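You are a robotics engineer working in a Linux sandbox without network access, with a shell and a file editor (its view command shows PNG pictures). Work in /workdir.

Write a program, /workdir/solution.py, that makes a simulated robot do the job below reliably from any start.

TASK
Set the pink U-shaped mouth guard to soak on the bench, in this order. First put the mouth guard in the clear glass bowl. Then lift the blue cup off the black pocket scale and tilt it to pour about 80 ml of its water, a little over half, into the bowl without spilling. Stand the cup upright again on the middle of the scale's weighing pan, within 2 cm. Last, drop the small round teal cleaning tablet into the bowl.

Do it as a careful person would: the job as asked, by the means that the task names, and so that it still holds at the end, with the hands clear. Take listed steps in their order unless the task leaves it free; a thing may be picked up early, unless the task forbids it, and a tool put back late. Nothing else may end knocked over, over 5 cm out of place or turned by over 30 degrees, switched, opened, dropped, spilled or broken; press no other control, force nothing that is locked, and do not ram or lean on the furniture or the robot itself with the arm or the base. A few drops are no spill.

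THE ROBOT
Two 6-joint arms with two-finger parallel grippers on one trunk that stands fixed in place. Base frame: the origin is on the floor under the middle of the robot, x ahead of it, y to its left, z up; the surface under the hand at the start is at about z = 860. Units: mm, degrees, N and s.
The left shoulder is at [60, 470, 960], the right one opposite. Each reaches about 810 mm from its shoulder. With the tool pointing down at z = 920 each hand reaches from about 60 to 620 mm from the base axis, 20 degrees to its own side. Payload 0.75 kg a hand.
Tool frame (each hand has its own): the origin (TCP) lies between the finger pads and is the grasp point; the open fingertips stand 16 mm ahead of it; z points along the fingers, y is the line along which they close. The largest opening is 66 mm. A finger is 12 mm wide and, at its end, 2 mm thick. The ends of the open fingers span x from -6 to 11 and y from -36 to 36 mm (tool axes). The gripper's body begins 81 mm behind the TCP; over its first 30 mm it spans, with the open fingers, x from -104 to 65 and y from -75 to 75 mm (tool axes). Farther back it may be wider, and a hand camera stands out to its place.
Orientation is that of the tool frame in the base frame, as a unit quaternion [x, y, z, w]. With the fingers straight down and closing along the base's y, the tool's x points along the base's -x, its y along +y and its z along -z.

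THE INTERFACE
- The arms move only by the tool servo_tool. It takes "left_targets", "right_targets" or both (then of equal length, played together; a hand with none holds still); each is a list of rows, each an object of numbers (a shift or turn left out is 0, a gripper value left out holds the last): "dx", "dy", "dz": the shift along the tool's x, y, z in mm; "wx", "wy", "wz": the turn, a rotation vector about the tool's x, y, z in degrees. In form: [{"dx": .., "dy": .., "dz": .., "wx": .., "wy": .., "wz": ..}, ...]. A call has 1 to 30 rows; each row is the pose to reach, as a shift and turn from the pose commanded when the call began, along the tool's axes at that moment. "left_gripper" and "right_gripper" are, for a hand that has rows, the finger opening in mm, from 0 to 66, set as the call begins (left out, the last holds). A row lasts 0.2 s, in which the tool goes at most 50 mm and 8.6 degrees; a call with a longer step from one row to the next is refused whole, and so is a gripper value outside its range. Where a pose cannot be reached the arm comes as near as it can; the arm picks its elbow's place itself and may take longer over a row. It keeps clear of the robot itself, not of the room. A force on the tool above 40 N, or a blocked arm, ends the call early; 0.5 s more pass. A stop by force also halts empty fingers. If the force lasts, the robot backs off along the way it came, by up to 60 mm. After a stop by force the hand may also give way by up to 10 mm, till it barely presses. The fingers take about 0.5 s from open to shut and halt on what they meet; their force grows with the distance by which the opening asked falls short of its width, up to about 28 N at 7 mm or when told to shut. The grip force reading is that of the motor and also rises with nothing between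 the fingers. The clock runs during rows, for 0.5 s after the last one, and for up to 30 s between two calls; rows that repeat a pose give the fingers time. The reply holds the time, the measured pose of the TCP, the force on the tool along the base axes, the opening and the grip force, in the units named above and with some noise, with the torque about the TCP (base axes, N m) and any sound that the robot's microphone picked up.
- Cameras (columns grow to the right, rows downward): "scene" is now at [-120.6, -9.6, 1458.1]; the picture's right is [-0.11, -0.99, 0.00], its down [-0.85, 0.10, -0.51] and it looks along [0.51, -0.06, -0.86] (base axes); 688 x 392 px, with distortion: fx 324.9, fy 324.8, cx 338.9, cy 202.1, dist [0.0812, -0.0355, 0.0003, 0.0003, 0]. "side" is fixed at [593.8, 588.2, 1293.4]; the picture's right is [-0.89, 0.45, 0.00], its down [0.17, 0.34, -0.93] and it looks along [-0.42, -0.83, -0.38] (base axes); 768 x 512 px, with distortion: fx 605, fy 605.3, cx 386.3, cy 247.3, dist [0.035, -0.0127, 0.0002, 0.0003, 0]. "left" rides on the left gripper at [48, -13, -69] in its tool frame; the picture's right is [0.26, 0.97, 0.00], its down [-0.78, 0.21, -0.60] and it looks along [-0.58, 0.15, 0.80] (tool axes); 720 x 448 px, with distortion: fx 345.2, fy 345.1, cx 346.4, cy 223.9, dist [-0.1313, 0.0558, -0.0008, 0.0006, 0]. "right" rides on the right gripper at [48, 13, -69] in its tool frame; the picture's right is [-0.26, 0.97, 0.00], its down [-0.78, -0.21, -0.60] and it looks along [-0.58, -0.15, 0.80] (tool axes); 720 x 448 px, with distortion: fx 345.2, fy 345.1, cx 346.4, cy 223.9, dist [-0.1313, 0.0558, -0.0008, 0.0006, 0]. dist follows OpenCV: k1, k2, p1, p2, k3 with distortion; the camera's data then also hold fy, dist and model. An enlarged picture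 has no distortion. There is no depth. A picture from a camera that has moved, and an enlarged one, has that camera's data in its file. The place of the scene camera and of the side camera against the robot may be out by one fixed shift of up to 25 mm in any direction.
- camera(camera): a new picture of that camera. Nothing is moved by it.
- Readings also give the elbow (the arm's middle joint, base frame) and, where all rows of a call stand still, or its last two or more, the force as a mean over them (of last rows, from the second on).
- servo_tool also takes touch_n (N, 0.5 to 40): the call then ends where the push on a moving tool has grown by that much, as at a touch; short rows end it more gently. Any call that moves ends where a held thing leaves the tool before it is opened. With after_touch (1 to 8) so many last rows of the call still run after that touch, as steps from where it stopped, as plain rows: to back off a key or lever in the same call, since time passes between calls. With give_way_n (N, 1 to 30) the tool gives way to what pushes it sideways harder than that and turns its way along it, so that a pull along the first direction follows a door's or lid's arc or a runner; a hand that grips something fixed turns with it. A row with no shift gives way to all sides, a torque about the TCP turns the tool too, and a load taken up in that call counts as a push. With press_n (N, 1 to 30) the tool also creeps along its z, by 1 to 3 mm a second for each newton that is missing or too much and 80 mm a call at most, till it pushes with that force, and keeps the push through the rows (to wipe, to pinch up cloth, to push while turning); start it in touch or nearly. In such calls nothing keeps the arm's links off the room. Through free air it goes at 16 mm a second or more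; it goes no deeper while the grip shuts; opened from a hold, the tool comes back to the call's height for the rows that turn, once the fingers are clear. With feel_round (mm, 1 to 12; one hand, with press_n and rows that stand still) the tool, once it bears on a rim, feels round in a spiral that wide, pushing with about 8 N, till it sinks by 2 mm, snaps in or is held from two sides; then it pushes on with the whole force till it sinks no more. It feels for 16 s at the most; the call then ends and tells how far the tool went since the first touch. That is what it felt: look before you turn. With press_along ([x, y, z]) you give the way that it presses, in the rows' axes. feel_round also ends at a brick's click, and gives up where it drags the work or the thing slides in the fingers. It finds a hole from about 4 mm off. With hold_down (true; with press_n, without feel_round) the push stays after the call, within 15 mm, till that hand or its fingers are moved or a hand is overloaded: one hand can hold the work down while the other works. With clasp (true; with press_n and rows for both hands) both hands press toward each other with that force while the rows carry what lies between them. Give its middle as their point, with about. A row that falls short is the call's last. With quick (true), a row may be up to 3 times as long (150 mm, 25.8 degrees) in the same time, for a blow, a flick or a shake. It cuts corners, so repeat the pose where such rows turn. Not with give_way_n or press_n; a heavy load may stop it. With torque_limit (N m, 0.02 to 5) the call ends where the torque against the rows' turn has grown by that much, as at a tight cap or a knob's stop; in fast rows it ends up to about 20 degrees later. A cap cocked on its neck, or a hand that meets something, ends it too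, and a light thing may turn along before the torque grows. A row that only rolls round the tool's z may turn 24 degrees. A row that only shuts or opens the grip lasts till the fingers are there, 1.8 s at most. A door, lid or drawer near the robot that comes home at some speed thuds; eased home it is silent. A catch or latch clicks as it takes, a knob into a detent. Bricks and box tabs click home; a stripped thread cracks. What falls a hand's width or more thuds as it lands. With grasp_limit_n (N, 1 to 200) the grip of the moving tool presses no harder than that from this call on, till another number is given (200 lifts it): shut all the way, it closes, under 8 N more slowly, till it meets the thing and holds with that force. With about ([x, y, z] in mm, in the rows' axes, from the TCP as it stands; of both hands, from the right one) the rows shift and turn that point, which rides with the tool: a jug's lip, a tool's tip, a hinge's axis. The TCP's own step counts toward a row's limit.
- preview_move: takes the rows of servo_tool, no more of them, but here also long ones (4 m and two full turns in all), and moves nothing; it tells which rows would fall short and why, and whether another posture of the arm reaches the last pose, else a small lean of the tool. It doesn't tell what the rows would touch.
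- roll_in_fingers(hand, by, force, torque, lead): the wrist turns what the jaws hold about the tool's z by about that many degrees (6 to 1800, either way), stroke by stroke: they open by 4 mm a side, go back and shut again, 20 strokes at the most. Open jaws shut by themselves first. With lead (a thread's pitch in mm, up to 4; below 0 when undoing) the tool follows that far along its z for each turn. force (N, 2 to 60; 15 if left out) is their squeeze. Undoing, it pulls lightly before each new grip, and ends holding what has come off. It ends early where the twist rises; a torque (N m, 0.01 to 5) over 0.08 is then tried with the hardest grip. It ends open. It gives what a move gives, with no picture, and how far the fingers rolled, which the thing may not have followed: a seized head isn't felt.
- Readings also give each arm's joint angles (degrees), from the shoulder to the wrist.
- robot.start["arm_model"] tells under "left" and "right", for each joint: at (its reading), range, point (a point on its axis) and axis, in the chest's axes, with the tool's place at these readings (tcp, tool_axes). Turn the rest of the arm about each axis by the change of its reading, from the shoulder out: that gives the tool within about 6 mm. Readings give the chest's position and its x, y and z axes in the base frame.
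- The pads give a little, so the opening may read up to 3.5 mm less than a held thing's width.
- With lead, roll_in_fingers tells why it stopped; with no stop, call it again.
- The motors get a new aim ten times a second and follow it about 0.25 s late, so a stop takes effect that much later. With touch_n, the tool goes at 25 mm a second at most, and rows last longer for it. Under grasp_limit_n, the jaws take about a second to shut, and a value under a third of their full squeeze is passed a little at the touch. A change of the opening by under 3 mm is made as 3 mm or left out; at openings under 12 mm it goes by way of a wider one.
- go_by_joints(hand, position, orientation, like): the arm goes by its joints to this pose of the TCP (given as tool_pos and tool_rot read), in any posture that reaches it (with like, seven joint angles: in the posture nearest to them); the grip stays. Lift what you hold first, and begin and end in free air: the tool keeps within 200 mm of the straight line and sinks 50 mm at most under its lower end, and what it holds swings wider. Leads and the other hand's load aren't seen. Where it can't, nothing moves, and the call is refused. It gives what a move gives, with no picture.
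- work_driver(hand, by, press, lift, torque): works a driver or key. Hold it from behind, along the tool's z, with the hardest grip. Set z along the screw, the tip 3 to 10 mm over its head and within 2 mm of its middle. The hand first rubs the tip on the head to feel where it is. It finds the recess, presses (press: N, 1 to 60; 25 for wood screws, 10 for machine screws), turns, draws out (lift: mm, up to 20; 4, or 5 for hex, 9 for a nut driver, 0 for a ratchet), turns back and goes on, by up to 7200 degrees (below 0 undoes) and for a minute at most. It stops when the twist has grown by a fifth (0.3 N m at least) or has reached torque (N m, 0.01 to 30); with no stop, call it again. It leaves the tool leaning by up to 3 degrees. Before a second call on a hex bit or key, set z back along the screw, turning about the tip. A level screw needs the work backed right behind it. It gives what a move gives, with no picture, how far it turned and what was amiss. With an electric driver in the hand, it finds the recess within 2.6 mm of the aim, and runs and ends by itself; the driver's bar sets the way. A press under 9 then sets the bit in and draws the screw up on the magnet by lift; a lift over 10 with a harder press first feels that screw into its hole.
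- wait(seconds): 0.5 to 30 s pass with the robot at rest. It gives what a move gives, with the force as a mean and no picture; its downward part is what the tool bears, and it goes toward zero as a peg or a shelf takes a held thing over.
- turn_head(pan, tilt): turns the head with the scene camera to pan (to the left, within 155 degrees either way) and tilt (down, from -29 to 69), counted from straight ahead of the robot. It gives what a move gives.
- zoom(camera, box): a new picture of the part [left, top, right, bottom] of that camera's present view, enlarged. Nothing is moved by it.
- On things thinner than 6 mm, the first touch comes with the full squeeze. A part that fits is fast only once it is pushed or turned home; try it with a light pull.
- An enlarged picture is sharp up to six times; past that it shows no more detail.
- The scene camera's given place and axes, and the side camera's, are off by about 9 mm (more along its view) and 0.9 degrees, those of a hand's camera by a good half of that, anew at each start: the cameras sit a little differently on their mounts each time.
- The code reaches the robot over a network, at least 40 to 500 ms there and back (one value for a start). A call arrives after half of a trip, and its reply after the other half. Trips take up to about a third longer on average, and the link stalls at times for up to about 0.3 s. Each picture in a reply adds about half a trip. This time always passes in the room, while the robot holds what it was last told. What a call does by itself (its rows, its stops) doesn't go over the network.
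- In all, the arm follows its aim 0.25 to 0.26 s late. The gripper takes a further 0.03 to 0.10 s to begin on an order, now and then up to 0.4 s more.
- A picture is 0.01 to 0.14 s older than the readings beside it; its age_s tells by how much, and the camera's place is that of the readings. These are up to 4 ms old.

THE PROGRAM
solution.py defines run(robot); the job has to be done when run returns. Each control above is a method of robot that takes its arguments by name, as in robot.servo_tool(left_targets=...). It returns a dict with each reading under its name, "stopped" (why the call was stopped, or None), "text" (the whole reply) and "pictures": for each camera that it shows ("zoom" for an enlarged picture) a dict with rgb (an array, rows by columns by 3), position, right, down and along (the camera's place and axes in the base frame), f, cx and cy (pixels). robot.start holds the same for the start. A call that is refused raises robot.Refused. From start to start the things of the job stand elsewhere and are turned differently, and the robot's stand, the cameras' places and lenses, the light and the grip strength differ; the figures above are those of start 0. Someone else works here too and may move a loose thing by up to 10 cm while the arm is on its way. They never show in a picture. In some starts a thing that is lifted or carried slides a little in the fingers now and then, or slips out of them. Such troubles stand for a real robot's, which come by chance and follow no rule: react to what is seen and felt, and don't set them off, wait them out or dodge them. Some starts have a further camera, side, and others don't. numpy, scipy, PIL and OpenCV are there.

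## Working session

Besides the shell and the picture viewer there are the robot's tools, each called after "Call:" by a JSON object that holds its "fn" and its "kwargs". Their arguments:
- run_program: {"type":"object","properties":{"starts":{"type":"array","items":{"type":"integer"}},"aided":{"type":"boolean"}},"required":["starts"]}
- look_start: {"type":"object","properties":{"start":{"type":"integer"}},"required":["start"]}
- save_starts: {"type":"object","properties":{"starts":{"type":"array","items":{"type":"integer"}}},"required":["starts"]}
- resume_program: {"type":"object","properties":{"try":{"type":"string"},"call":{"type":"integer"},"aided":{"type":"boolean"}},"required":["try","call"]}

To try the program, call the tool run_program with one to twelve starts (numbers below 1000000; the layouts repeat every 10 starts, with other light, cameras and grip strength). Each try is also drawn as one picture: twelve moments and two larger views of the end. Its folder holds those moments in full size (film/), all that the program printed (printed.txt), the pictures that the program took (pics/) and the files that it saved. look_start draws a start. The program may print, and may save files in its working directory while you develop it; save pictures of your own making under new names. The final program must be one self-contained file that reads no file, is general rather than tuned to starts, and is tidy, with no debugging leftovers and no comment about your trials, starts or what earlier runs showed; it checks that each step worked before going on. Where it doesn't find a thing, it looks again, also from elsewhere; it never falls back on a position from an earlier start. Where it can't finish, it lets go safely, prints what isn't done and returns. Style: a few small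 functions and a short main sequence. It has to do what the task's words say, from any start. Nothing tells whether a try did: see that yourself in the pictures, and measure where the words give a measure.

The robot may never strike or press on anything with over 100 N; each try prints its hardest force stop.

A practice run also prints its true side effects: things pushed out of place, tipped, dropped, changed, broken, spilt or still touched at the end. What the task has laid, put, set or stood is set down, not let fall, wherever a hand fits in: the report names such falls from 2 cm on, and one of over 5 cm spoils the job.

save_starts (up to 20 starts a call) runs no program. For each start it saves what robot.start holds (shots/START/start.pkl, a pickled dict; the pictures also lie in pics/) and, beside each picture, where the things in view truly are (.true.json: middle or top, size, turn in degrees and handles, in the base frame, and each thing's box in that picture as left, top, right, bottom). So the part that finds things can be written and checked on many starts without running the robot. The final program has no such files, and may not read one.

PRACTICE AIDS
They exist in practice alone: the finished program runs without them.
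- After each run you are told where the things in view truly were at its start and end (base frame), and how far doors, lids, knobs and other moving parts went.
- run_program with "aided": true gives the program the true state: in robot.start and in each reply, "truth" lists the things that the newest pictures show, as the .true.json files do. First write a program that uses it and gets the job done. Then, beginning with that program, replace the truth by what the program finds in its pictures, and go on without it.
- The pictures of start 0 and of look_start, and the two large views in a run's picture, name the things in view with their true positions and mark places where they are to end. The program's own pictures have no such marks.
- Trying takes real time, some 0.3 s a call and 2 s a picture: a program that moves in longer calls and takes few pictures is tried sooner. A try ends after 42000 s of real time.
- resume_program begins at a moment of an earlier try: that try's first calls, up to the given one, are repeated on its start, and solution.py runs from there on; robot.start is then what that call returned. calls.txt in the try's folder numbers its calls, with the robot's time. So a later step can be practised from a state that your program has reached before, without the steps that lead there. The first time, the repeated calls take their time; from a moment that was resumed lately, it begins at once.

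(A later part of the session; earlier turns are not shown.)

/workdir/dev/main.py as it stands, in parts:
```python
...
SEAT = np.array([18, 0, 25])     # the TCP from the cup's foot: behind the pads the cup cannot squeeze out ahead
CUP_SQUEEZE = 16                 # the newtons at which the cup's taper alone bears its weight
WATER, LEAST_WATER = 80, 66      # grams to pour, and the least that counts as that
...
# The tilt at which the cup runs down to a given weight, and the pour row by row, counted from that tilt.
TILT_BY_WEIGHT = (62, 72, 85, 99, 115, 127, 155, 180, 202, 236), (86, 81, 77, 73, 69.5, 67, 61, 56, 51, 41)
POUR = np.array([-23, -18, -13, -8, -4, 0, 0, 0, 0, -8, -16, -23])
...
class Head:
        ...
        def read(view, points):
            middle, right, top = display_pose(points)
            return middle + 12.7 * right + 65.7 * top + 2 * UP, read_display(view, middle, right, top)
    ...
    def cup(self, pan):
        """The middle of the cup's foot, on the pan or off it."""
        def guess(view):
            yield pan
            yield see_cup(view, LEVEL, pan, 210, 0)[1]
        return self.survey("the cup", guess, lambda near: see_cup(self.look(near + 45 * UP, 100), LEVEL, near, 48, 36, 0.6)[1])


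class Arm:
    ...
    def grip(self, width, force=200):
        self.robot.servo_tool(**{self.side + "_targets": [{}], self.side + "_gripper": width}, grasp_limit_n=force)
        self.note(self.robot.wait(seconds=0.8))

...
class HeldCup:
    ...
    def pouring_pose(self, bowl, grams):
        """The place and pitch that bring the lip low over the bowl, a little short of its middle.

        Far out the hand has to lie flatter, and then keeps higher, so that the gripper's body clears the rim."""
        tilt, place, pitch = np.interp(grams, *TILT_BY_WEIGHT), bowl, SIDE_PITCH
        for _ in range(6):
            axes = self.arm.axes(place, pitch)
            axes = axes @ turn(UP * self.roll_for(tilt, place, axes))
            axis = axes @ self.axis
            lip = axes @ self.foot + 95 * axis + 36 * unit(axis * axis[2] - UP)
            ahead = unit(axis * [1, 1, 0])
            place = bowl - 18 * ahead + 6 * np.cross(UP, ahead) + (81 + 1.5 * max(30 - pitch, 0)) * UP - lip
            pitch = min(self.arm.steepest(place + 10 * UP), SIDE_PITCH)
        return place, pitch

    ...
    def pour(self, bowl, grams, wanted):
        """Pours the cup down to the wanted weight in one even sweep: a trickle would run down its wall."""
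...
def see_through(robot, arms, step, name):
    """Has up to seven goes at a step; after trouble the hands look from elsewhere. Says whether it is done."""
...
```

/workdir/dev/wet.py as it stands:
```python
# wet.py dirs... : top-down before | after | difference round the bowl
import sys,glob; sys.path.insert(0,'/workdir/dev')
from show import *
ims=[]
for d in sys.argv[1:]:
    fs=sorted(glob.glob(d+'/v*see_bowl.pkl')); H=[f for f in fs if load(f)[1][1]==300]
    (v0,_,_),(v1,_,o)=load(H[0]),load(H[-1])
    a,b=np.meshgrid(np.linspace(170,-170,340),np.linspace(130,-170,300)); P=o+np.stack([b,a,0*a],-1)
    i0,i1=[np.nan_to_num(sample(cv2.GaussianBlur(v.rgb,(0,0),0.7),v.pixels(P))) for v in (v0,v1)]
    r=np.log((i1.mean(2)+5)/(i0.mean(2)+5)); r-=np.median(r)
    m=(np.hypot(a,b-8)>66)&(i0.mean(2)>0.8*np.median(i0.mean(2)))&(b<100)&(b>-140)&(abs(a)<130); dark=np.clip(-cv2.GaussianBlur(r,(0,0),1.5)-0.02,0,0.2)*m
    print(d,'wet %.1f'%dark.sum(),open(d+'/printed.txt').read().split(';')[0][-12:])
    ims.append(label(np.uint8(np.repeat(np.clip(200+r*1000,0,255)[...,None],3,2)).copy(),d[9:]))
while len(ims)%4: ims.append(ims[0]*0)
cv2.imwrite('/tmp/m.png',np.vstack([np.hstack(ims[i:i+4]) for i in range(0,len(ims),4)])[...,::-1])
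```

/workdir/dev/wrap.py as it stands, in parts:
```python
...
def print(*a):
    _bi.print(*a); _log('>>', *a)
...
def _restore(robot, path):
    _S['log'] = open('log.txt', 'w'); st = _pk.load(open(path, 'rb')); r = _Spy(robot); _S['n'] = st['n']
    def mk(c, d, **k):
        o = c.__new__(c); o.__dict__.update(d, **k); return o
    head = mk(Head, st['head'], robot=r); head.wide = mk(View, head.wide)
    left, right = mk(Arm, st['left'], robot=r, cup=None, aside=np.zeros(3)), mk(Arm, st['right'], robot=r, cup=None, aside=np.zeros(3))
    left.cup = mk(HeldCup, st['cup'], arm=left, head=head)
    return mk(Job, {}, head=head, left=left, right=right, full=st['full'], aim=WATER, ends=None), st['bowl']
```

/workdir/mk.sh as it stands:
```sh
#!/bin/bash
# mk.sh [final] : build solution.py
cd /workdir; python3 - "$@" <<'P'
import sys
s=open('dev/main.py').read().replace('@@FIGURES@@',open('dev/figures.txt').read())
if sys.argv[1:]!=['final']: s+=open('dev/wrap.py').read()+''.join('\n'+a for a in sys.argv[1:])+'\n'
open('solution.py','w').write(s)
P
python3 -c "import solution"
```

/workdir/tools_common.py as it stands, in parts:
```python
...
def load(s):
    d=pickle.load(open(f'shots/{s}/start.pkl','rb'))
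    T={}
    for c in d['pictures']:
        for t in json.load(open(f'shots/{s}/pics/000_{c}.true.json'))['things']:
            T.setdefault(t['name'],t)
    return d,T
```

View /tmp/m.png

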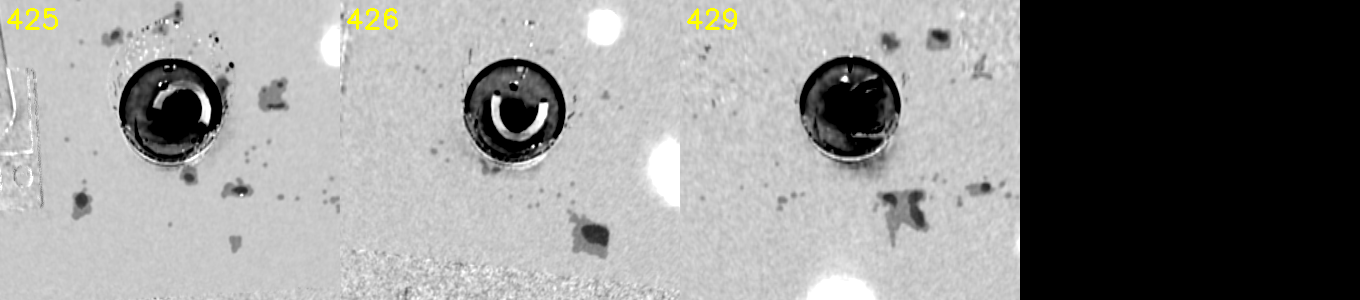

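```bash
cd /workdir/runs; python3 ../dev/wet.py 038_start42[0-47] 034_start31[56] | tr '\n' ';'; echo; for d in 038_start420 034_start315 034_start316 055_start425 055_start426 055_start429; do echo $d; grep "l pour" $d/log.txt | tail -2 | cut -c1-130; done
```

```text
038_start420 wet 140.8 Poured 79 g;038_start421 wet 124.9 Poured 80 g;038_start422 wet 140.3 Poured 80 g;038_start423 wet 30.6 Poured 87 g;038_start424 wet 26.6 Poured 75 g;038_start427 wet 39.7 Poured 79 g;034_start315 wet 99.8 Poured 78 g;034_start316 wet 78.9 Poured 83 g;
038_start420
#91 l pour pos [ 207.5 -125.8  948.5] att [ 35.  -46.6] lag [-8.1  0.3 18.1] w 58.6 F [  5. -12.  -0.]
#93 l pour pos [ 208.6 -125.3  947.5] att [ 35.  -46.6] lag [-9.2 -0.2 19.1] w 58.6 F [  5. -13.  -0.]
034_start315
#91 l pour pos [301.7 -74.4 937. ] att [ 35. -50.] lag [ 3.2 -0.3 -2. ] w 59.8 F [ 0. -3.  4.]
#93 l pour pos [302.4 -73.7 935.8] att [ 35. -50.] lag [ 2.5 -1.  -0.8] w 59.7 F [1. 0. 2.]
034_start316
#91 l pour pos [ 291.  -178.6  937.3] att [ 35.  -51.1] lag [ 0.2 -0.3 29.3] w 58.8 F [ 14. -26.  -4.]
#93 l pour pos [ 291.4 -178.5  937. ] att [ 35.  -51.1] lag [-0.2 -0.4 29.6] w 58.6 F [  4. -10.  -5.]
055_start425
#98 l pour pos [318.2 -71.9 949.7] att [ 35. -50.] lag [ 0.4  1.4 -1. ] w 57.4 F [ 2. -3.  5.]
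#100 l pour pos [318.4 -70.3 946.1] att [ 35. -50.] lag [ 0.2 -0.2  2.6] w 57.2 F [-3.  4.  3.]
055_start426
#98 l pour pos [ 299.  -177.   943.6] att [ 35. -50.] lag [ 2.2 -0.1 25. ] w 56.6 F [ 13. -25.  -3.]
#100 l pour pos [ 299.9 -176.3  940.8] att [ 35. -50.] lag [ 1.3 -0.8 27.8] w 56.5 F [-0. -1. -6.]
055_start429
#162 l pour pos [ 447.2 -108.9  957.2] att [ 35.  -46.7] lag [ 0.5  0.1 12.1] w 57.6 F [ 9. -9.  3.]
#164 l pour pos [ 445.9 -108.5  953.5] att [ 35.  -46.7] lag [ 1.8 -0.3 15.8] w 57.6 F [  9. -10.   2.]
```

View /tmp/m.png

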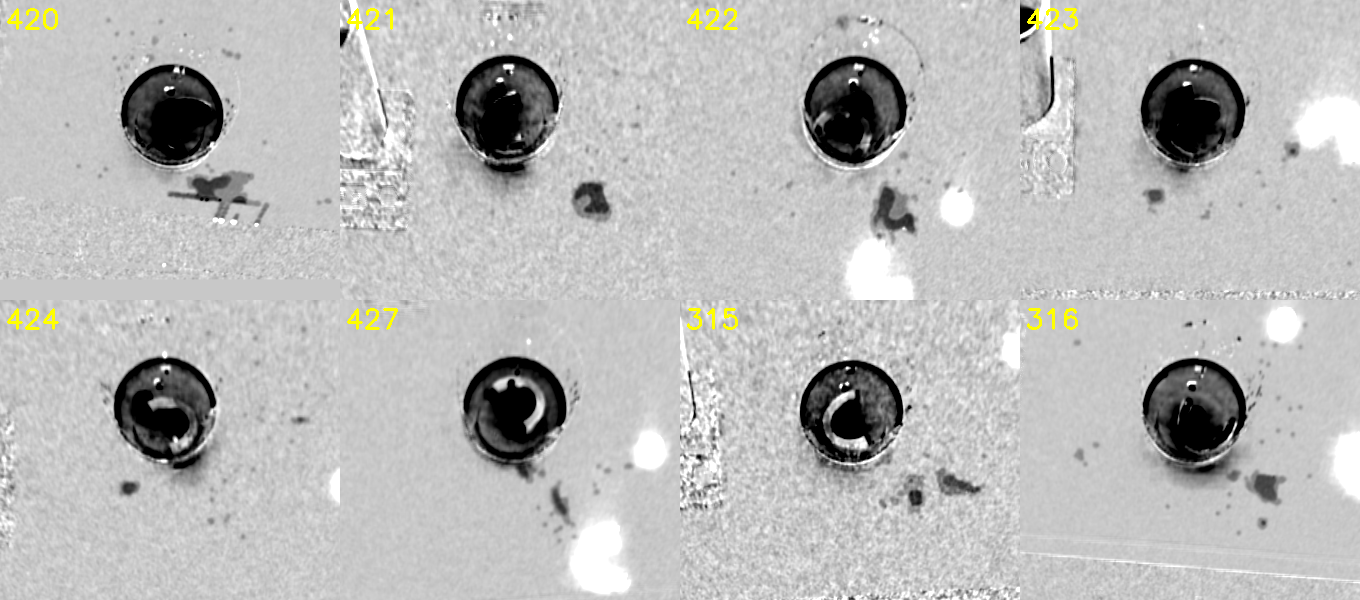

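```bash
cd /workdir && sed -i 's/(81 + 1.5 \* max(30 - pitch, 0))/(77 + 1.5 * max(30 - pitch, 0))/' dev/main.py && ./mk.sh && cat > dev/cups.py <<'P'
# cups.py dirs... : opening and the cup's seat in the hand at each look, and the pour height
import sys,re,glob; sys.path.insert(0,'/workdir/dev')
import numpy as np
for d in sys.argv[1:]:
    L=open(d+'/log.txt').read().split('\n'); out=[]; held=False
    vec=lambda s: np.array(s.split(),float)
    for l in L:
        m=re.match(r'#\d+ l (\S+).*?pos \[(.*?)\].* w ([\d.]+)',l)
        if m:
            pos=vec(m[2]); w=m[3]
            if 'grip (0' in l: held=True; out.append('G'+w+'/'+l.split()[-1])
            if 'grip (66' in l: held=False; out.append('R')
            if m[1]=='pour': z=pos[2]
            if m[1]=='set_down' and last=='pour': out.append('P%.0f'%z)
            last=m[1]
        m=re.match(r'  #\d+ fit see_cup \[(.*?)\] axis \[(.*?)\] q (\S+)',l)
        if m and held and float(m[3])<0.58:
            ax=vec(m[2])/57.3; v=pos-vec(m[1]); h=v@ax
            out.append('%s(h%.0f d%.0f q%s)'%(w,h,np.linalg.norm(v-h*ax),m[3][1:]))
    print(d[-3:],' '.join(out))
P
```

```text
(no output)
```

Call:
{"fn": "run_program", "kwargs": {"starts": [425,426,428,429,203,204]}}

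```text
start 425: the program ran to its end; ended at 187 s after 167 calls; force stops 0; side effects: none; picture: runs/056_start425/film.png
truly, at the start (base frame, mm): mouth guard middle [341.0, -278.0, 865.0], turned -142.0 degrees; glass blending bowl middle [389.0, -14.0, 885.0], turned -135.0 degrees; rinse cup middle [390.0, 165.0, 927.0], turned -86.0 degrees; pocket scale pan top [390.0, 165.0, 879.0], turned -86.0 degrees; cleaning tablet middle [468.0, -180.0, 864.0], turned -39.0 degrees; tare button middle [329.0, 127.0, 879.0], slid to -0.0 (shut 0.0, open 3.0); pocket scale middle [371.0, 164.0, 869.0], turned -86.0 degrees; lipstick cap middle [563.0, 136.0, 910.0], turned -86.0 degrees; lipstick middle [563.0, 136.0, 893.0], turned -86.0 degrees; bronzer compact lid middle [569.0, 36.0, 872.0], turned to -0.0 degrees (shut 0.0, open 120.0); bronzer compact middle [569.0, 36.0, 864.0], turned -86.0 degrees; battery test button middle [576.0, -271.0, 883.0], slid to -0.0 (shut 0.0, open 3.0); battery tester middle [606.0, -247.0, 877.0], turned -86.0 degrees; top middle bench drawer middle [435.0, -32.0, 713.0], slid to 0.0 (shut 0.0, open 359.0); battery contact spring middle [634.0, -220.0, 887.0], slid to -0.0 (shut 0.0, open 3.0); bangle middle [539.0, 353.0, 867.0], turned -86.0 degrees
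truly, at the end (base frame, mm): mouth guard middle [396.0, -22.0, 873.0], turned -165.0 degrees; glass blending bowl middle [388.0, -15.0, 885.0], turned -135.0 degrees; rinse cup middle [388.0, 165.0, 927.0], turned -86.0 degrees; pocket scale pan top [390.0, 165.0, 879.0], turned -86.0 degrees; cleaning tablet middle [388.0, -13.0, 880.0], turned -112.0 degrees; distilled water bottle cap middle [540.0, 495.0, 1021.0], turned -86.0 degrees; distilled water bottle middle [540.0, 495.0, 943.0], turned -86.0 degrees; silver ring middle [517.0, 413.0, 867.0], turned -86.0 degrees; gold ring middle [547.0, 415.0, 866.0], turned -86.0 degrees; wednesday morning lid middle [571.0, -445.0, 884.0], turned to -0.0 degrees (shut 0.0, open 110.0); thursday morning lid middle [573.0, -471.0, 884.0], turned to -0.0 degrees (shut 0.0, open 110.0); tuesday morning lid middle [569.0, -418.0, 884.0], turned to -0.0 degrees (shut 0.0, open 110.0); jewelry dish middle [538.0, 375.0, 868.0], turned -86.0 degrees; friday morning lid middle [574.0, -497.0, 884.0], turned to -0.0 degrees (shut 0.0, open 110.0); press-on nail strip middle [524.0, 604.0, 866.0], turned -86.0 degrees; monday morning lid middle [568.0, -392.0, 884.0], turned to -0.0 degrees (shut 0.0, open 110.0)
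truly, parts that move: tare button slides from 0 (shut) to 3 (open) mm: -0 at the start, -0 to -0 on the way, -0 at the end; bronzer compact lid turns from 0 (shut) to 120 (open) degrees: -0 at the start, -0 to -0 on the way, -0 at the end; battery test button slides from 0 (shut) to 3 (open) mm: -0 at the start, -0 to -0 on the way, -0 at the end; top middle bench drawer slides from 0 (shut) to 359 (open) mm: 0 at the start, 0 to 0 on the way, 0 at the end; battery contact spring slides from 0 (shut) to 3 (open) mm: -0 at the start, -0 to -0 on the way, -0 at the end; wednesday morning lid turns from 0 (shut) to 110 (open) degrees: -0 at the start, -0 to -0 on the way, -0 at the end; thursday morning lid turns from 0 (shut) to 110 (open) degrees: -0 at the start, -0 to -0 on the way, -0 at the end; tuesday morning lid turns from 0 (shut) to 110 (open) degrees: -0 at the start, -0 to -0 on the way, -0 at the end
Poured 74 g; the cup stands 1 mm off the middle.
Done.

start 426: the program ran to its end; ended at 229 s after 167 calls; force stops 0; side effects: none; picture: runs/056_start426/film.png
truly, at the start (base frame, mm): mouth guard middle [333.0, -308.0, 865.0], turned -123.0 degrees; glass blending bowl middle [375.0, -131.0, 885.0], turned -86.0 degrees; rinse cup middle [440.0, 82.0, 927.0], turned -96.0 degrees; pocket scale pan top [440.0, 82.0, 879.0], turned -96.0 degrees; cleaning tablet middle [478.0, -225.0, 864.0], turned -27.0 degrees; tare button middle [372.0, 55.0, 879.0], slid to -0.0 (shut 0.0, open 3.0); pocket scale middle [420.0, 84.0, 869.0], turned -96.0 degrees; lipstick cap middle [605.0, 25.0, 910.0], turned -96.0 degrees; lipstick middle [605.0, 25.0, 893.0], turned -96.0 degrees; bronzer compact lid middle [595.0, -74.0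, 872.0], turned to -0.0 degrees (shut 0.0, open 120.0); bronzer compact middle [595.0, -74.0, 864.0], turned -96.0 degrees; battery test button middle [552.0, -379.0, 883.0], slid to -0.0 (shut 0.0, open 3.0); battery tester middle [586.0, -360.0, 877.0], turned -96.0 degrees; sunday morning lid middle [527.0, -470.0, 884.0], turned to -0.0 degrees (shut 0.0, open 110.0)
truly, at the end (base frame, mm): mouth guard middle [389.0, -121.0, 877.0], turned -102.0 degrees; glass blending bowl middle [375.0, -131.0, 885.0], turned -86.0 degrees; rinse cup middle [436.0, 81.0, 927.0], turned -97.0 degrees; pocket scale pan top [440.0, 82.0, 879.0], turned -96.0 degrees; cleaning tablet middle [379.0, -113.0, 869.0], turned 91.0 degrees; monday morning lid middle [524.0, -496.0, 884.0], turned to -0.0 degrees (shut 0.0, open 110.0); sunday morning lid middle [527.0, -470.0, 884.0], turned to -0.0 degrees (shut 0.0, open 110.0); tuesday morning lid middle [521.0, -523.0, 884.0], turned to -0.0 degrees (shut 0.0, open 110.0); wednesday morning lid middle [519.0, -549.0, 884.0], turned to -0.0 degrees (shut 0.0, open 110.0); thursday morning lid middle [516.0, -575.0, 884.0], turned to -0.0 degrees (shut 0.0, open 110.0); friday morning lid middle [513.0, -602.0, 884.0], turned to -0.0 degrees (shut 0.0, open 110.0); morning pill organizer middle [521.0, -549.0, 871.0], turned -96.0 degrees; saturday morning lid middle [511.0, -628.0, 884.0], turned to -0.0 degrees (shut 0.0, open 110.0); distilled water bottle cap middle [641.0, 383.0, 1021.0], turned -96.0 degrees; battery test button middle [552.0, -379.0, 883.0], slid to -0.0 (shut 0.0, open 3.0); distilled water bottle middle [641.0, 383.0, 943.0], turned -96.0 degrees
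truly, parts that move: tare button slides from 0 (shut) to 3 (open) mm: -0 at the start, -0 to -0 on the way, -0 at the end; bronzer compact lid turns from 0 (shut) to 120 (open) degrees: -0 at the start, -0 to -0 on the way, -0 at the end; battery test button slides from 0 (shut) to 3 (open) mm: -0 at the start, -0 to -0 on the way, -0 at the end; sunday morning lid turns from 0 (shut) to 110 (open) degrees: -0 at the start, -0 to -0 on the way, -0 at the end; monday morning lid turns from 0 (shut) to 110 (open) degrees: -0 at the start, -0 to -0 on the way, -0 at the end; tuesday morning lid turns from 0 (shut) to 110 (open) degrees: -0 at the start, -0 to -0 on the way, -0 at the end; wednesday morning lid turns from 0 (shut) to 110 (open) degrees: -0 at the start, -0 to -0 on the way, -0 at the end; thursday morning lid turns from 0 (shut) to 110 (open) degrees: -0 at the start, -0 to -0 on the way, -0 at the end
Poured 79 g; the cup stands 4 mm off the middle.
Done.

start 428: the program ran to its end; ended at 196 s after 167 calls; force stops 0; side effects: none; picture: runs/056_start428/film.png
truly, at the start (base frame, mm): mouth guard middle [281.0, -207.0, 865.0], turned 0.0 degrees; glass blending bowl middle [417.0, -36.0, 885.0], turned 127.0 degrees; rinse cup middle [444.0, 135.0, 927.0], turned -96.0 degrees; pocket scale pan top [444.0, 135.0, 879.0], turned -96.0 degrees; cleaning tablet middle [441.0, -192.0, 864.0], turned -107.0 degrees; tare button middle [377.0, 108.0, 879.0], slid to -0.0 (shut 0.0, open 3.0); pocket scale middle [424.0, 137.0, 869.0], turned -96.0 degrees; lipstick cap middle [609.0, 79.0, 910.0], turned -96.0 degrees; lipstick middle [609.0, 79.0, 893.0], turned -96.0 degrees; bronzer compact lid middle [599.0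, -21.0, 872.0], turned to -0.0 degrees (shut 0.0, open 120.0); bronzer compact middle [599.0, -21.0, 864.0], turned -96.0 degrees; battery test button middle [557.0, -325.0, 883.0], slid to -0.0 (shut 0.0, open 3.0); top middle bench drawer middle [457.0, -67.0, 713.0], slid to 0.0 (shut 0.0, open 359.0)
truly, at the end (base frame, mm): mouth guard middle [422.0, -36.0, 877.0], turned 121.0 degrees; glass blending bowl middle [415.0, -38.0, 885.0], turned 126.0 degrees; rinse cup middle [444.0, 136.0, 927.0], turned -97.0 degrees; pocket scale pan top [444.0, 135.0, 879.0], turned -96.0 degrees; cleaning tablet middle [414.0, -40.0, 869.0], turned 179.0 degrees; wednesday morning lid middle [524.0, -496.0, 884.0], turned to -0.0 degrees (shut 0.0, open 110.0); tuesday morning lid middle [527.0, -470.0, 884.0], turned to -0.0 degrees (shut 0.0, open 110.0); thursday morning lid middle [522.0, -522.0, 884.0], turned to -0.0 degrees (shut 0.0, open 110.0); monday morning lid middle [529.0, -443.0, 884.0], turned to -0.0 degrees (shut 0.0, open 110.0); friday morning lid middle [519.0, -548.0, 884.0], turned to -0.0 degrees (shut 0.0, open 110.0); sunday morning lid middle [532.0, -417.0, 884.0], turned to -0.0 degrees (shut 0.0, open 110.0); saturday morning lid middle [516.0, -575.0, 884.0], turned to -0.0 degrees (shut 0.0, open 110.0); morning pill organizer middle [527.0, -496.0, 871.0], turned -96.0 degrees; distilled water bottle cap middle [645.0, 437.0, 1021.0], turned -96.0 degrees; vitamin tablet middle [513.0, -645.0, 867.0], turned -96.0 degrees; battery test button middle [557.0, -325.0, 883.0], slid to -0.0 (shut 0.0, open 3.0)
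truly, parts that move: tare button slides from 0 (shut) to 3 (open) mm: -0 at the start, -0 to -0 on the way, -0 at the end; bronzer compact lid turns from 0 (shut) to 120 (open) degrees: -0 at the start, -0 to -0 on the way, -0 at the end; battery test button slides from 0 (shut) to 3 (open) mm: -0 at the start, -0 to -0 on the way, -0 at the end; top middle bench drawer slides from 0 (shut) to 359 (open) mm: 0 at the start, 0 to 0 on the way, 0 at the end; wednesday morning lid turns from 0 (shut) to 110 (open) degrees: -0 at the start, -0 to -0 on the way, -0 at the end; tuesday morning lid turns from 0 (shut) to 110 (open) degrees: -0 at the start, -0 to -0 on the way, -0 at the end; thursday morning lid turns from 0 (shut) to 110 (open) degrees: -0 at the start, -0 to -0 on the way, -0 at the end; monday morning lid turns from 0 (shut) to 110 (open) degrees: -0 at the start, -0 to -0 on the way, -0 at the end
Poured 74 g; the cup stands 2 mm off the middle.
Done.

start 429: the program ran to its end; ended at 200 s after 167 calls; force stops 0; side effects: none; picture: runs/056_start429/film.png
truly, at the start (base frame, mm): mouth guard middle [334.0, -33.0, 865.0], turned 71.0 degrees; glass blending bowl middle [516.0, -42.0, 885.0], turned 119.0 degrees; rinse cup middle [398.0, 219.0, 927.0], turned -85.0 degrees; pocket scale pan top [398.0, 219.0, 879.0], turned -85.0 degrees; cleaning tablet middle [399.0, -224.0, 864.0], turned -132.0 degrees; tare button middle [337.0, 180.0, 879.0], slid to -0.0 (shut 0.0, open 3.0); pocket scale middle [378.0, 217.0, 869.0], turned -85.0 degrees; lipstick cap middle [570.0, 193.0, 910.0], turned -85.0 degrees; lipstick middle [570.0, 193.0, 893.0], turned -85.0 degrees; bronzer compact lid middle [578.0,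 93.0, 872.0], turned to -0.0 degrees (shut 0.0, open 120.0); bronzer compact middle [578.0, 93.0, 864.0], turned -85.0 degrees; battery test button middle [591.0, -214.0, 883.0], slid to -0.0 (shut 0.0, open 3.0); sunday morning lid middle [583.0, -309.0, 884.0], turned to -0.0 degrees (shut 0.0, open 110.0); battery tester middle [621.0, -190.0, 877.0], turned -85.0 degrees; top middle bench drawer middle [446.0, 22.0, 713.0], slid to 0.0 (shut 0.0, open 359.0); monday morning lid middle [586.0, -335.0, 884.0], turned to -0.0 degrees (shut 0.0, open 110.0)
truly, at the end (base frame, mm): mouth guard middle [506.0, -49.0, 875.0], turned 166.0 degrees; glass blending bowl middle [516.0, -42.0, 885.0], turned 119.0 degrees; rinse cup middle [400.0, 219.0, 927.0], turned -90.0 degrees; pocket scale pan top [398.0, 219.0, 879.0], turned -85.0 degrees; cleaning tablet middle [536.0, -37.0, 874.0], turned 135.0 degrees; distilled water bottle cap middle [541.0, 551.0, 1021.0], turned -85.0 degrees; distilled water bottle middle [541.0, 551.0, 943.0], turned -85.0 degrees; silver ring middle [520.0, 469.0, 867.0], turned -85.0 degrees; jewelry dish middle [541.0, 431.0, 868.0], turned -85.0 degrees; gold ring middle [550.0, 472.0, 866.0], turned -85.0 degrees; bangle middle [543.0, 409.0, 867.0], turned -85.0 degrees; pocket scale middle [378.0, 217.0, 869.0], turned -85.0 degrees; friday morning lid middle [594.0, -440.0, 884.0], turned to -0.0 degrees (shut 0.0, open 110.0); saturday morning lid middle [596.0, -467.0, 884.0], turned to -0.0 degrees (shut 0.0, open 110.0); thursday morning lid middle [592.0, -414.0, 884.0], turned to -0.0 degrees (shut 0.0, open 110.0); tare button middle [337.0, 180.0, 879.0], slid to -0.0 (shut 0.0, open 3.0)
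truly, parts that move: tare button slides from 0 (shut) to 3 (open) mm: -0 at the start, -0 to -0 on the way, -0 at the end; bronzer compact lid turns from 0 (shut) to 120 (open) degrees: -0 at the start, -0 to -0 on the way, -0 at the end; battery test button slides from 0 (shut) to 3 (open) mm: -0 at the start, -0 to -0 on the way, -0 at the end; sunday morning lid turns from 0 (shut) to 110 (open) degrees: -0 at the start, -0 to -0 on the way, -0 at the end; top middle bench drawer slides from 0 (shut) to 359 (open) mm: 0 at the start, 0 to 0 on the way, 0 at the end; monday morning lid turns from 0 (shut) to 110 (open) degrees: -0 at the start, -0 to -0 on the way, -0 at the end; friday morning lid turns from 0 (shut) to 110 (open) degrees: -0 at the start, -0 to -0 on the way, -0 at the end; saturday morning lid turns from 0 (shut) to 110 (open) degrees: -0 at the start, -0 to -0 on the way, -0 at the end
Poured 71 g; the cup stands 3 mm off the middle.
Done.

start 203: the program ran to its end; ended at 234 s after 167 calls; force stops 0; side effects: none; picture: runs/056_start203/film.png
truly, at the start (base frame, mm): mouth guard middle [353.0, -203.0, 865.0], turned 67.0 degrees; glass blending bowl middle [356.0, -58.0, 885.0], turned -16.0 degrees; rinse cup middle [373.0, 105.0, 927.0], turned -90.0 degrees; pocket scale pan top [373.0, 105.0, 879.0], turned -90.0 degrees; cleaning tablet middle [325.0, -291.0, 864.0], turned 6.0 degrees; distilled water bottle cap middle [542.0, 426.0, 1021.0], turned -90.0 degrees; distilled water bottle middle [542.0, 426.0, 943.0], turned -90.0 degrees; press-on nail strip middle [532.0, 536.0, 866.0], turned -90.0 degrees; silver ring middle [514.0, 346.0, 867.0], turned -90.0 degrees; nail polish cap middle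 [552.0, 636.0, 913.0], turned -90.0 degrees; tare button middle [309.0, 71.0, 879.0], slid to -0.0 (shut 0.0, open 3.0); battery test button middle [531.0, -341.0, 883.0], slid to -0.0 (shut 0.0, open 3.0); gold ring middle [544.0, 346.0, 866.0], turned -90.0 degrees; jewelry dish middle [532.0, 306.0, 868.0], turned -90.0 degrees; nail polish bottle middle [552.0, 636.0, 878.0], turned -90.0 degrees; bangle middle [532.0, 284.0, 867.0], turned -90.0 degrees
truly, at the end (base frame, mm): mouth guard middle [359.0, -51.0, 875.0], turned -103.0 degrees; glass blending bowl middle [356.0, -58.0, 885.0], turned -16.0 degrees; rinse cup middle [374.0, 105.0, 927.0], turned -88.0 degrees; pocket scale pan top [373.0, 105.0, 879.0], turned -90.0 degrees; cleaning tablet middle [376.0, -47.0, 869.0], turned -9.0 degrees; distilled water bottle cap middle [542.0, 426.0, 1021.0], turned -90.0 degrees; distilled water bottle middle [542.0, 426.0, 943.0], turned -90.0 degrees; monday morning lid middle [516.0, -462.0, 884.0], turned to -0.0 degrees (shut 0.0, open 110.0); tuesday morning lid middle [516.0, -488.0, 884.0], turned to -0.0 degrees (shut 0.0, open 110.0); sunday morning lid middle [516.0, -435.0, 884.0], turned to -0.0 degrees (shut 0.0, open 110.0); wednesday morning lid middle [516.0, -514.0, 884.0], turned to -0.0 degrees (shut 0.0, open 110.0); thursday morning lid middle [516.0, -541.0, 884.0], turned to -0.0 degrees (shut 0.0, open 110.0); friday morning lid middle [516.0, -567.0, 884.0], turned to -0.0 degrees (shut 0.0, open 110.0); morning pill organizer middle [518.0, -514.0, 871.0], turned -90.0 degrees; saturday morning lid middle [516.0, -594.0, 884.0], turned to -0.0 degrees (shut 0.0, open 110.0); battery test button middle [531.0, -341.0, 883.0],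 slid to -0.0 (shut 0.0, open 3.0)
truly, parts that move: tare button slides from 0 (shut) to 3 (open) mm: -0 at the start, -0 to -0 on the way, -0 at the end; battery test button slides from 0 (shut) to 3 (open) mm: -0 at the start, -0 to -0 on the way, -0 at the end; monday morning lid turns from 0 (shut) to 110 (open) degrees: -0 at the start, -0 to -0 on the way, -0 at the end; tuesday morning lid turns from 0 (shut) to 110 (open) degrees: -0 at the start, -0 to -0 on the way, -0 at the end; sunday morning lid turns from 0 (shut) to 110 (open) degrees: -0 at the start, -0 to -0 on the way, -0 at the end; wednesday morning lid turns from 0 (shut) to 110 (open) degrees: -0 at the start, -0 to -0 on the way, -0 at the end; thursday morning lid turns from 0 (shut) to 110 (open) degrees: -0 at the start, -0 to -0 on the way, -0 at the end; friday morning lid turns from 0 (shut) to 110 (open) degrees: -0 at the start, -0 to -0 on the way, -0 at the end
Poured 73 g; the cup stands 1 mm off the middle.
Done.

start 204: the program ran to its end; ended at 188 s after 154 calls; force stops 0; side effects: none; picture: runs/056_start204/film.png
truly, at the start (base frame, mm): mouth guard middle [385.0, -194.0, 865.0], turned -48.0 degrees; glass blending bowl middle [456.0, 90.0, 885.0], turned -173.0 degrees; rinse cup middle [419.0, 290.0, 927.0], turned -92.0 degrees; pocket scale pan top [419.0, 290.0, 879.0], turned -92.0 degrees; cleaning tablet middle [399.0, -87.0, 864.0], turned 52.0 degrees; tare button middle [354.0, 258.0, 879.0], slid to -0.0 (shut 0.0, open 3.0); pocket scale middle [399.0, 290.0, 869.0], turned -92.0 degrees; battery test button middle [558.0, -164.0, 883.0], slid to -0.0 (shut 0.0, open 3.0); lipstick cap middle [587.0, 243.0, 910.0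], turned -92.0 degrees; sunday morning lid middle [539.0, -257.0, 884.0], turned to -0.0 degrees (shut 0.0, open 110.0); battery tester middle [591.0, -143.0, 877.0], turned -92.0 degrees; monday morning lid middle [538.0, -283.0, 884.0], turned to -0.0 degrees (shut 0.0, open 110.0); lipstick middle [587.0, 243.0, 893.0], turned -92.0 degrees; bronzer compact lid middle [583.0, 143.0, 872.0], turned to -0.0 degrees (shut 0.0, open 120.0); bronzer compact middle [583.0, 143.0, 864.0], turned -92.0 degrees; tuesday morning lid middle [537.0, -309.0, 884.0], turned to -0.0 degrees (shut 0.0, open 110.0)
truly, at the end (base frame, mm): mouth guard middle [461.0, 97.0, 876.0], turned -175.0 degrees; glass blending bowl middle [456.0, 90.0, 885.0], turned -173.0 degrees; rinse cup middle [418.0, 287.0, 927.0], turned -94.0 degrees; pocket scale pan top [419.0, 290.0, 879.0], turned -92.0 degrees; cleaning tablet middle [455.0, 89.0, 869.0], turned -83.0 degrees; tare button middle [354.0, 258.0, 879.0], slid to -0.0 (shut 0.0, open 3.0); pocket scale middle [399.0, 290.0, 869.0], turned -92.0 degrees; distilled water bottle cap middle [602.0, 602.0, 1021.0], turned -92.0 degrees; saturday morning lid middle [532.0, -415.0, 884.0], turned to -0.0 degrees (shut 0.0, open 110.0); friday morning lid middle [534.0, -388.0, 884.0], turned to -0.0 degrees (shut 0.0, open 110.0); vitamin tablet middle [532.0, -514.0, 867.0], turned -92.0 degrees; thursday morning lid middle [535.0, -362.0, 884.0], turned to -0.0 degrees (shut 0.0, open 110.0); tablet dish middle [546.0, -516.0, 868.0], turned -92.0 degrees; wednesday morning lid middle [536.0, -336.0, 884.0], turned to -0.0 degrees (shut 0.0, open 110.0); calcium tablet middle [560.0, -515.0, 867.0], turned -92.0 degrees; calcium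 tablet middle [559.0, -543.0, 867.0], turned -92.0 degrees
truly, parts that move: tare button slides from 0 (shut) to 3 (open) mm: -0 at the start, -0 to -0 on the way, -0 at the end; battery test button slides from 0 (shut) to 3 (open) mm: -0 at the start, -0 to -0 on the way, -0 at the end; sunday morning lid turns from 0 (shut) to 110 (open) degrees: -0 at the start, -0 to -0 on the way, -0 at the end; monday morning lid turns from 0 (shut) to 110 (open) degrees: -0 at the start, -0 to -0 on the way, -0 at the end; bronzer compact lid turns from 0 (shut) to 120 (open) degrees: -0 at the start, -0 to -0 on the way, -0 at the end; tuesday morning lid turns from 0 (shut) to 110 (open) degrees: -0 at the start, -0 to -0 on the way, -0 at the end; saturday morning lid turns from 0 (shut) to 110 (open) degrees: -0 at the start, -0 to -0 on the way, -0 at the end; friday morning lid turns from 0 (shut) to 110 (open) degrees: -0 at the start, -0 to -0 on the way, -0 at the end
Poured 73 g; the cup stands 1 mm off the middle.
Trouble in dropping the tablet in the bowl: the right arm was held up.
Done.
```

```bash
cd /workdir/runs; python3 ../dev/cups.py 056_*; grep -B9 -A12 "Trouble" 056_start204/log.txt | cut -c1-150; python3 - <<'P'
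import pickle,glob,numpy as np,re
for d in sorted(glob.glob('056_*')+glob.glob('055_*')+glob.glob('038_start42[0-47]')):
    try: s=pickle.load(open(d+'/state.pkl','rb'))
    except: continue
    a=s['cup']['axis']; print(d, 'lean y %.1f'%np.degrees(a[1]), 'pitch %.1f'%np.degrees(np.arctan2(-a[2],-a[0])), s['cup']['foot'].round(1), re.findall(r'Poured \d+',open(d+'/printed.txt').read()))
P
```

```text
203 G57.4/14.6 57.4(h26 d18 q.39) 57.4(h26 d18 q.40) 57.4(h28 d21 q.35) 57.0(h28 d21 q.35) P947 57.0(h29 d23 q.38) R
204 G57.5/13.9 57.5(h25 d15 q.33) 57.5(h26 d15 q.37) 57.5(h26 d14 q.40) 57.1(h26 d15 q.38) P950 55.8(h26 d17 q.30) R
425 G57.4/17.0 57.4(h25 d16 q.47) 57.4(h26 d16 q.46) 57.4(h25 d16 q.50) 57.2(h25 d16 q.47) P935 57.2(h25 d16 q.50) R
426 G56.3/14.8 56.2(h27 d15 q.35) 56.2(h27 d14 q.43) 55.9(h29 d17 q.43) 55.8(h29 d17 q.45) P941 55.8(h31 d20 q.43) R
428 G55.9/15.5 55.9(h24 d15 q.39) 55.9(h23 d15 q.39) 55.9(h24 d15 q.38) 55.4(h23 d15 q.41) P948 54.9(h20 d17 q.35) R
429 G56.9/13.8 55.8(h27 d19 q.42) 55.8(h27 d18 q.39) 55.8(h32 d21 q.42) 55.8(h31 d22 q.41) P945 55.8(h31 d22 q.38) R
#141 r pinch pos [402.  -86.4 891.2] att [90.  0.] lag [-1.6 -0.7 -7. ] w 40.1 F [3. 2. 5.]
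  #142 patch tablet [400.3 -84.8] [19.8 21. ]
   STOPPED stopped in row 11 (right hand): the force on the tool changed by as much as was asked; the commanded pose now 
#143 r pinch pos [400.9 -87.5 876.4] att [89.8  0.1] lag [0. 0. 0.] w 40.1 F [-11. -13.  -2.]
#145 r grip (0, 15) pos [400.2 -87.8 877.4] w 18.4 sq 13.9
#146 r pinch pos [400.8 -86.2 988.4] att [89.8  0.1] lag [ 0.1 -1.3 13. ] w 18.4 F [-4. -2. -8.]
   STOPPED stopped in row 20 (right hand): the held thing left the tool; the commanded pose is now the measured one
   TEXT stopped in row 20 (right hand): the held thing left the tool; the commanded pose is now the measured one
#148 r let_go_in_bowl pos [ 411.5   75.5 1000.8] att [39.6 89.5] lag [0. 0. 0.] w 0.0 F [ 1.  1. -0.]
>> Trouble in dropping the tablet in the bowl: the right arm was held up.
#149 r clear pos [ 397.7   54.3 1049.1] att [39.6 89.5] lag [-2.5 -4.  10.9] w 0.0 F [10. 17.  1.]
#150 r park pos [ 298.3 -471.4 1149.4] att [90.  0.] lag [1.6 1.3 0.7] w 0.0 F [ -8.   1. -10.]
  #151 fit see_bowl [475.4 115.6 859.9] axis [ 0.1 -0.  57.3] q 0.82
  #152 fit see_bowl [475.  115.2 859.9] axis [-0.  -0.1 57.3] q 0.78
  #154 sees_in the tablet True
>> Done.
038_start420 lean y 0.4 pitch 37.9 [15.6 -0.6 11.3] ['Poured 79']
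038_start421 lean y -0.7 pitch 36.4 [17.   0.8 10.3] ['Poured 80']
038_start422 lean y -0.5 pitch 35.5 [18.3 -0.5 10.9] ['Poured 80']
038_start423 lean y -0.3 pitch 36.9 [14.3 -0.1 10.6] ['Poured 87']
038_start424 lean y -0.3 pitch 36.1 [18.7  0.9 11.2] ['Poured 75']
038_start427 lean y -0.4 pitch 36.7 [15.9 -0.3 10.5] ['Poured 79']
055_start425 lean y -0.9 pitch 33.6 [30.7  0.5  0.7] ['Poured 78']
055_start426 lean y -0.6 pitch 34.4 [31.3  0.1  2.3] ['Poured 79']
055_start429 lean y -1.0 pitch 34.3 [29.2  0.8  1.1] ['Poured 70']
056_start203 lean y -0.2 pitch 33.4 [31.5  0.  -1.1] ['Poured 73']
056_start204 lean y -0.3 pitch 36.0 [29.3  0.7  2.6] ['Poured 73']
056_start425 lean y -0.6 pitch 34.3 [29.3  0.2  0.8] ['Poured 74']
056_start426 lean y -1.1 pitch 33.3 [30.5  0.   2.5] ['Poured 79']
056_start428 lean y -1.3 pitch 34.5 [28.   0.2  1.1] ['Poured 74']
056_start429 lean y -0.4 pitch 30.4 [32.9 -0.5 -2.1] ['Poured 71']
```

```bash
cd /workdir && python3 - <<'P'
p='dev/main.py'; s=open(p).read()
def rep(a,b):
    global s
    assert s.count(a)==1,(a,s.count(a)); s=s.replace(a,b)
rep("TILT_BY_WEIGHT = (62, 72, 85, 99, 115, 127, 155, 180, 202, 236), (86, 81, 77, 73, 69.5, 67, 61, 56, 51, 41)",
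    "TILT_BY_WEIGHT = (62, 72, 85, 99, 115, 127, 155, 180, 202, 236), (87, 82, 78, 74.5, 71, 68.5, 62.5, 57, 52, 42)")
open(p,'w').write(s)
P
cp dev/main.py dev/main_056.py; grep STATE runs/056_start425/log.txt
cat > dev/exp_slide.py <<'P'
def run(robot):
    job, bowl = _restore(robot, '/workdir/runs/%s/state.pkl' % TRY)
    job.left.grip(62); job.left.grip(0, 16)
    try: job.left.cup.pour(bowl, 195, 115)
    except Trouble as t: print('first', t)
    print(see_through(robot, (job.left, job.right), job.pour_water, 'pour'))
P
sed -i 's/    return mk(Job, {}, head=head/    _S["job"] = mk(Job, {}, head=head/; s/aim=WATER, ends=None), st\[.bowl.\]/aim=WATER, hold=None); return _S["job"], st["bowl"]/' dev/wrap.py; tail -2 dev/wrap.py
./mk.sh "$(cat dev/exp_slide.py)" "TRY='056_start425'"
```

```text
STATE 81
    left.cup = mk(HeldCup, st['cup'], arm=left, head=head)
    _S["job"] = mk(Job, {}, head=head, left=left, right=right, full=st['full'], aim=WATER, hold=None); return _S["job"], st["bowl"]
```

Call:
{"fn": "resume_program", "kwargs": {"try": "056_start425", "call": 81, "aided": true}}

```text
start 425: the program ran to its end; ended at 207 s after 100 calls; force stops 0; side effects: none; picture: runs/057_start425/film.png
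truly, at the start (base frame, mm): mouth guard middle [341.0, -278.0, 865.0], turned -142.0 degrees; glass blending bowl middle [389.0, -14.0, 885.0], turned -135.0 degrees; rinse cup middle [390.0, 165.0, 927.0], turned -86.0 degrees; pocket scale pan top [390.0, 165.0, 879.0], turned -86.0 degrees; cleaning tablet middle [468.0, -180.0, 864.0], turned -39.0 degrees; tare button middle [329.0, 127.0, 879.0], slid to -0.0 (shut 0.0, open 3.0); pocket scale middle [371.0, 164.0, 869.0], turned -86.0 degrees; lipstick cap middle [563.0, 136.0, 910.0], turned -86.0 degrees; lipstick middle [563.0, 136.0, 893.0], turned -86.0 degrees; bronzer compact lid middle [569.0, 36.0, 872.0], turned to -0.0 degrees (shut 0.0, open 120.0); bronzer compact middle [569.0, 36.0, 864.0], turned -86.0 degrees; battery test button middle [576.0, -271.0, 883.0], slid to -0.0 (shut 0.0, open 3.0); battery tester middle [606.0, -247.0, 877.0], turned -86.0 degrees; top middle bench drawer middle [435.0, -32.0, 713.0], slid to 0.0 (shut 0.0, open 359.0); battery contact spring middle [634.0, -220.0, 887.0], slid to -0.0 (shut 0.0, open 3.0); bangle middle [539.0, 353.0, 867.0], turned -86.0 degrees
truly, at the end (base frame, mm): mouth guard middle [376.0, -14.0, 877.0], turned 122.0 degrees; glass blending bowl middle [389.0, -14.0, 885.0], turned -135.0 degrees; rinse cup middle [388.0, 165.0, 927.0], turned -89.0 degrees; pocket scale pan top [390.0, 165.0, 879.0], turned -86.0 degrees; cleaning tablet middle [468.0, -180.0, 864.0], turned -39.0 degrees; distilled water bottle cap middle [540.0, 495.0, 1021.0], turned -86.0 degrees; distilled water bottle middle [540.0, 495.0, 943.0], turned -86.0 degrees; silver ring middle [517.0, 413.0, 867.0], turned -86.0 degrees; wednesday morning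 lid middle [571.0, -445.0, 884.0], turned to -0.0 degrees (shut 0.0, open 110.0); gold ring middle [547.0, 415.0, 866.0], turned -86.0 degrees; thursday morning lid middle [573.0, -471.0, 884.0], turned to -0.0 degrees (shut 0.0, open 110.0); tuesday morning lid middle [569.0, -418.0, 884.0], turned to -0.0 degrees (shut 0.0, open 110.0); friday morning lid middle [574.0, -497.0, 884.0], turned to -0.0 degrees (shut 0.0, open 110.0); jewelry dish middle [538.0, 375.0, 868.0], turned -86.0 degrees; monday morning lid middle [568.0, -392.0, 884.0], turned to -0.0 degrees (shut 0.0, open 110.0); press-on nail strip middle [524.0, 604.0, 866.0], turned -86.0 degrees
truly, parts that move: tare button slides from 0 (shut) to 3 (open) mm: -0 at the start, -0 to -0 on the way, -0 at the end; bronzer compact lid turns from 0 (shut) to 120 (open) degrees: -0 at the start, -0 to -0 on the way, -0 at the end; battery test button slides from 0 (shut) to 3 (open) mm: -0 at the start, -0 to -0 on the way, -0 at the end; top middle bench drawer slides from 0 (shut) to 359 (open) mm: 0 at the start, 0 to 0 on the way, 0 at the end; battery contact spring slides from 0 (shut) to 3 (open) mm: -0 at the start, -0 to -0 on the way, -0 at the end; wednesday morning lid turns from 0 (shut) to 110 (open) degrees: -0 at the start, -0 to -0 on the way, -0 at the end; thursday morning lid turns from 0 (shut) to 110 (open) degrees: -0 at the start, -0 to -0 on the way, -0 at the end; tuesday morning lid turns from 0 (shut) to 110 (open) degrees: -0 at the start, -0 to -0 on the way, -0 at the end
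first the cup has slid down in the fingers
Poured 80 g; the cup stands 2 mm off the middle.
True
```

```bash
cd /workdir/runs; head -42 057_start425/log.txt | grep -v patch | cut -c1-125
```

```text
      true g [388. -15. 870.] tilt 0 #82
      true b [389. -14. 885.] tilt 0 #82
      true c [370. 144. 957.] tilt 2 #82
      true p [390. 165. 879.] tilt  #82
      true t [ 468. -180.  864.] tilt 0 #82
#83 l grip (62,) pos [ 373.3  126.4 1002.4] w 65.8 sq 18.8
#85 l grip (0, 16) pos [ 373.3  125.9 1003. ] w 65.9 sq 16.5
  #87 fit see_cup [364.3 141.2 908.6] axis [ 2.  -1.4 57.2] q 0.46
>> first the cup has slid down in the fingers
  #89 fit see_cup [364.2 141.4 908.4] axis [ 2.1 -1.6 57.2] q 0.47
      true c [ 368.  145. 1024.] tilt 3 #90
#90 l set_down pos [ 374.1  126.8 1067.8] att [35.  0.] lag [-1.6 -0.4 21.6] w 65.9 F [  0.  -3. -11.]
#91 l set_down pos [ 374.2  126.8 1068.2] att [35.  0.] lag [-1.7 -0.4 21.2] w 65.9 F [  1.  -2. -11.]
      true c [ 383.  173. 1030.] tilt 2 #92
#92 l set_down pos [ 389.9  156.2 1074.3] att [35.  0.] lag [-2.8  2.5 15.1] w 65.9 F [14. -8. -1.]
  grams 0
  #95 fit see_cup [377.8 172.  980.5] axis [ 3.3 -1.9 57.2] q 0.45
      true c [393. 165. 960.] tilt 2 #96
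#96 l set_down pos [ 398.1  149.9 1006.9] att [32.6 -1.9] lag [-0.5 -0.7 -0.9] w 65.9 F [2. 1. 5.]
      true c [393. 164. 939.] tilt 2 #97
#97 l set_down pos [397.6 148.9 985.9] att [32.6 -1.9] lag [-0.5 -0.4 -0.8] w 65.9 F [2. 0. 4.]
      true c [393. 164. 930.] tilt 2 #98
#98 l set_down pos [397.6 148.3 976.9] att [32.6 -1.9] lag [-0.6  0.6 -0.7] w 65.9 F [3. 1. 5.]
      true c [393. 164. 927.] tilt 1 #99
#99 l set_down pos [397.3 148.6 974.3] att [32.6 -1.9] lag [-0.3  1.2 -3. ] w 65.9 F [ 1. -0.  6.]
#100 l set_down pos [396.4 149.1 973.6] att [32.6 -1.9] lag [0.6 0.7 4.7] w 65.9 F [ 0. -2. -1.]
#102 l grip (66,) pos [396.7 149.  974.1] w 66.1 sq 0.3
#103 l stand pos [398.2 148.8 912.4] att [32.6 -1.9] lag [-1.5  1.1 -2.4] w 66.0 F [ 2. -1.  6.]
#104 l stand pos [387.9 160.9 898.9] att [32.6 -1.9] lag [0.8 1.8 4.5] w 66.0 F [ 7. -5. -0.]
#105 l stand pos [382.5 177.  899.7] att [32.6 -1.9] lag [ 1.4  0.8 11.6] w 66.0 F [12. -9. -8.]
#106 l stand pos [375.4 191.  909.9] att [32.6 -1.9] lag [ 1.1  1.9 11.5] w 66.0 F [12. -8. -8.]
#107 l stand pos [366.1 212.  914.9] att [32.6 -1.9] lag [ 0.3  1.8 10.4] w 66.0 F [12. -8. -8.]
#108 l clear pos [339.6 261.4 937.5] att [32.6 -1.9] lag [-0.6  0.   7.8] w 66.0 F [11. -7. -5.]
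#109 l clear pos [ 323.6  286.7 1048. ] att [32.6 -1.9] lag [-0.5 -0.2 12. ] w 66.0 F [ 3. -3. -8.]
#110 l park pos [ 299.3  469.4 1144.4] att [90.  0.] lag [0.7 0.6 5.7] w 66.0 F [ -9.  -1. -11.]
  grams 195
  #114 fit see_cup [420.1 159.4 879. ] axis [-1.9 -0.3 57.3] q 0.94
  #115 fit see_bowl [412.6 -22.  860.1] axis [-0.1  0.1 57.3] q 1.00
```

```bash
cd /workdir && sed -i "s/# the newtons at which the cup's taper alone bears its weight/# about the newtons at which the cup's taper alone bears its weight/" dev/main.py && ./mk.sh final && cp dev/main.py dev/main_058.py && wc solution.py && awk 'length>120' solution.py | cut -c1-130; python3 -m pyflakes solution.py 2>&1 | head
```

```text
  766  4913 37827 solution.py
        return self.survey("the cup", guess, lambda near: see_cup(self.look(near + 45 * UP, 100), LEVEL, near, 48, 36, 0.6)[1])
python3.13: No module named pyflakes
```

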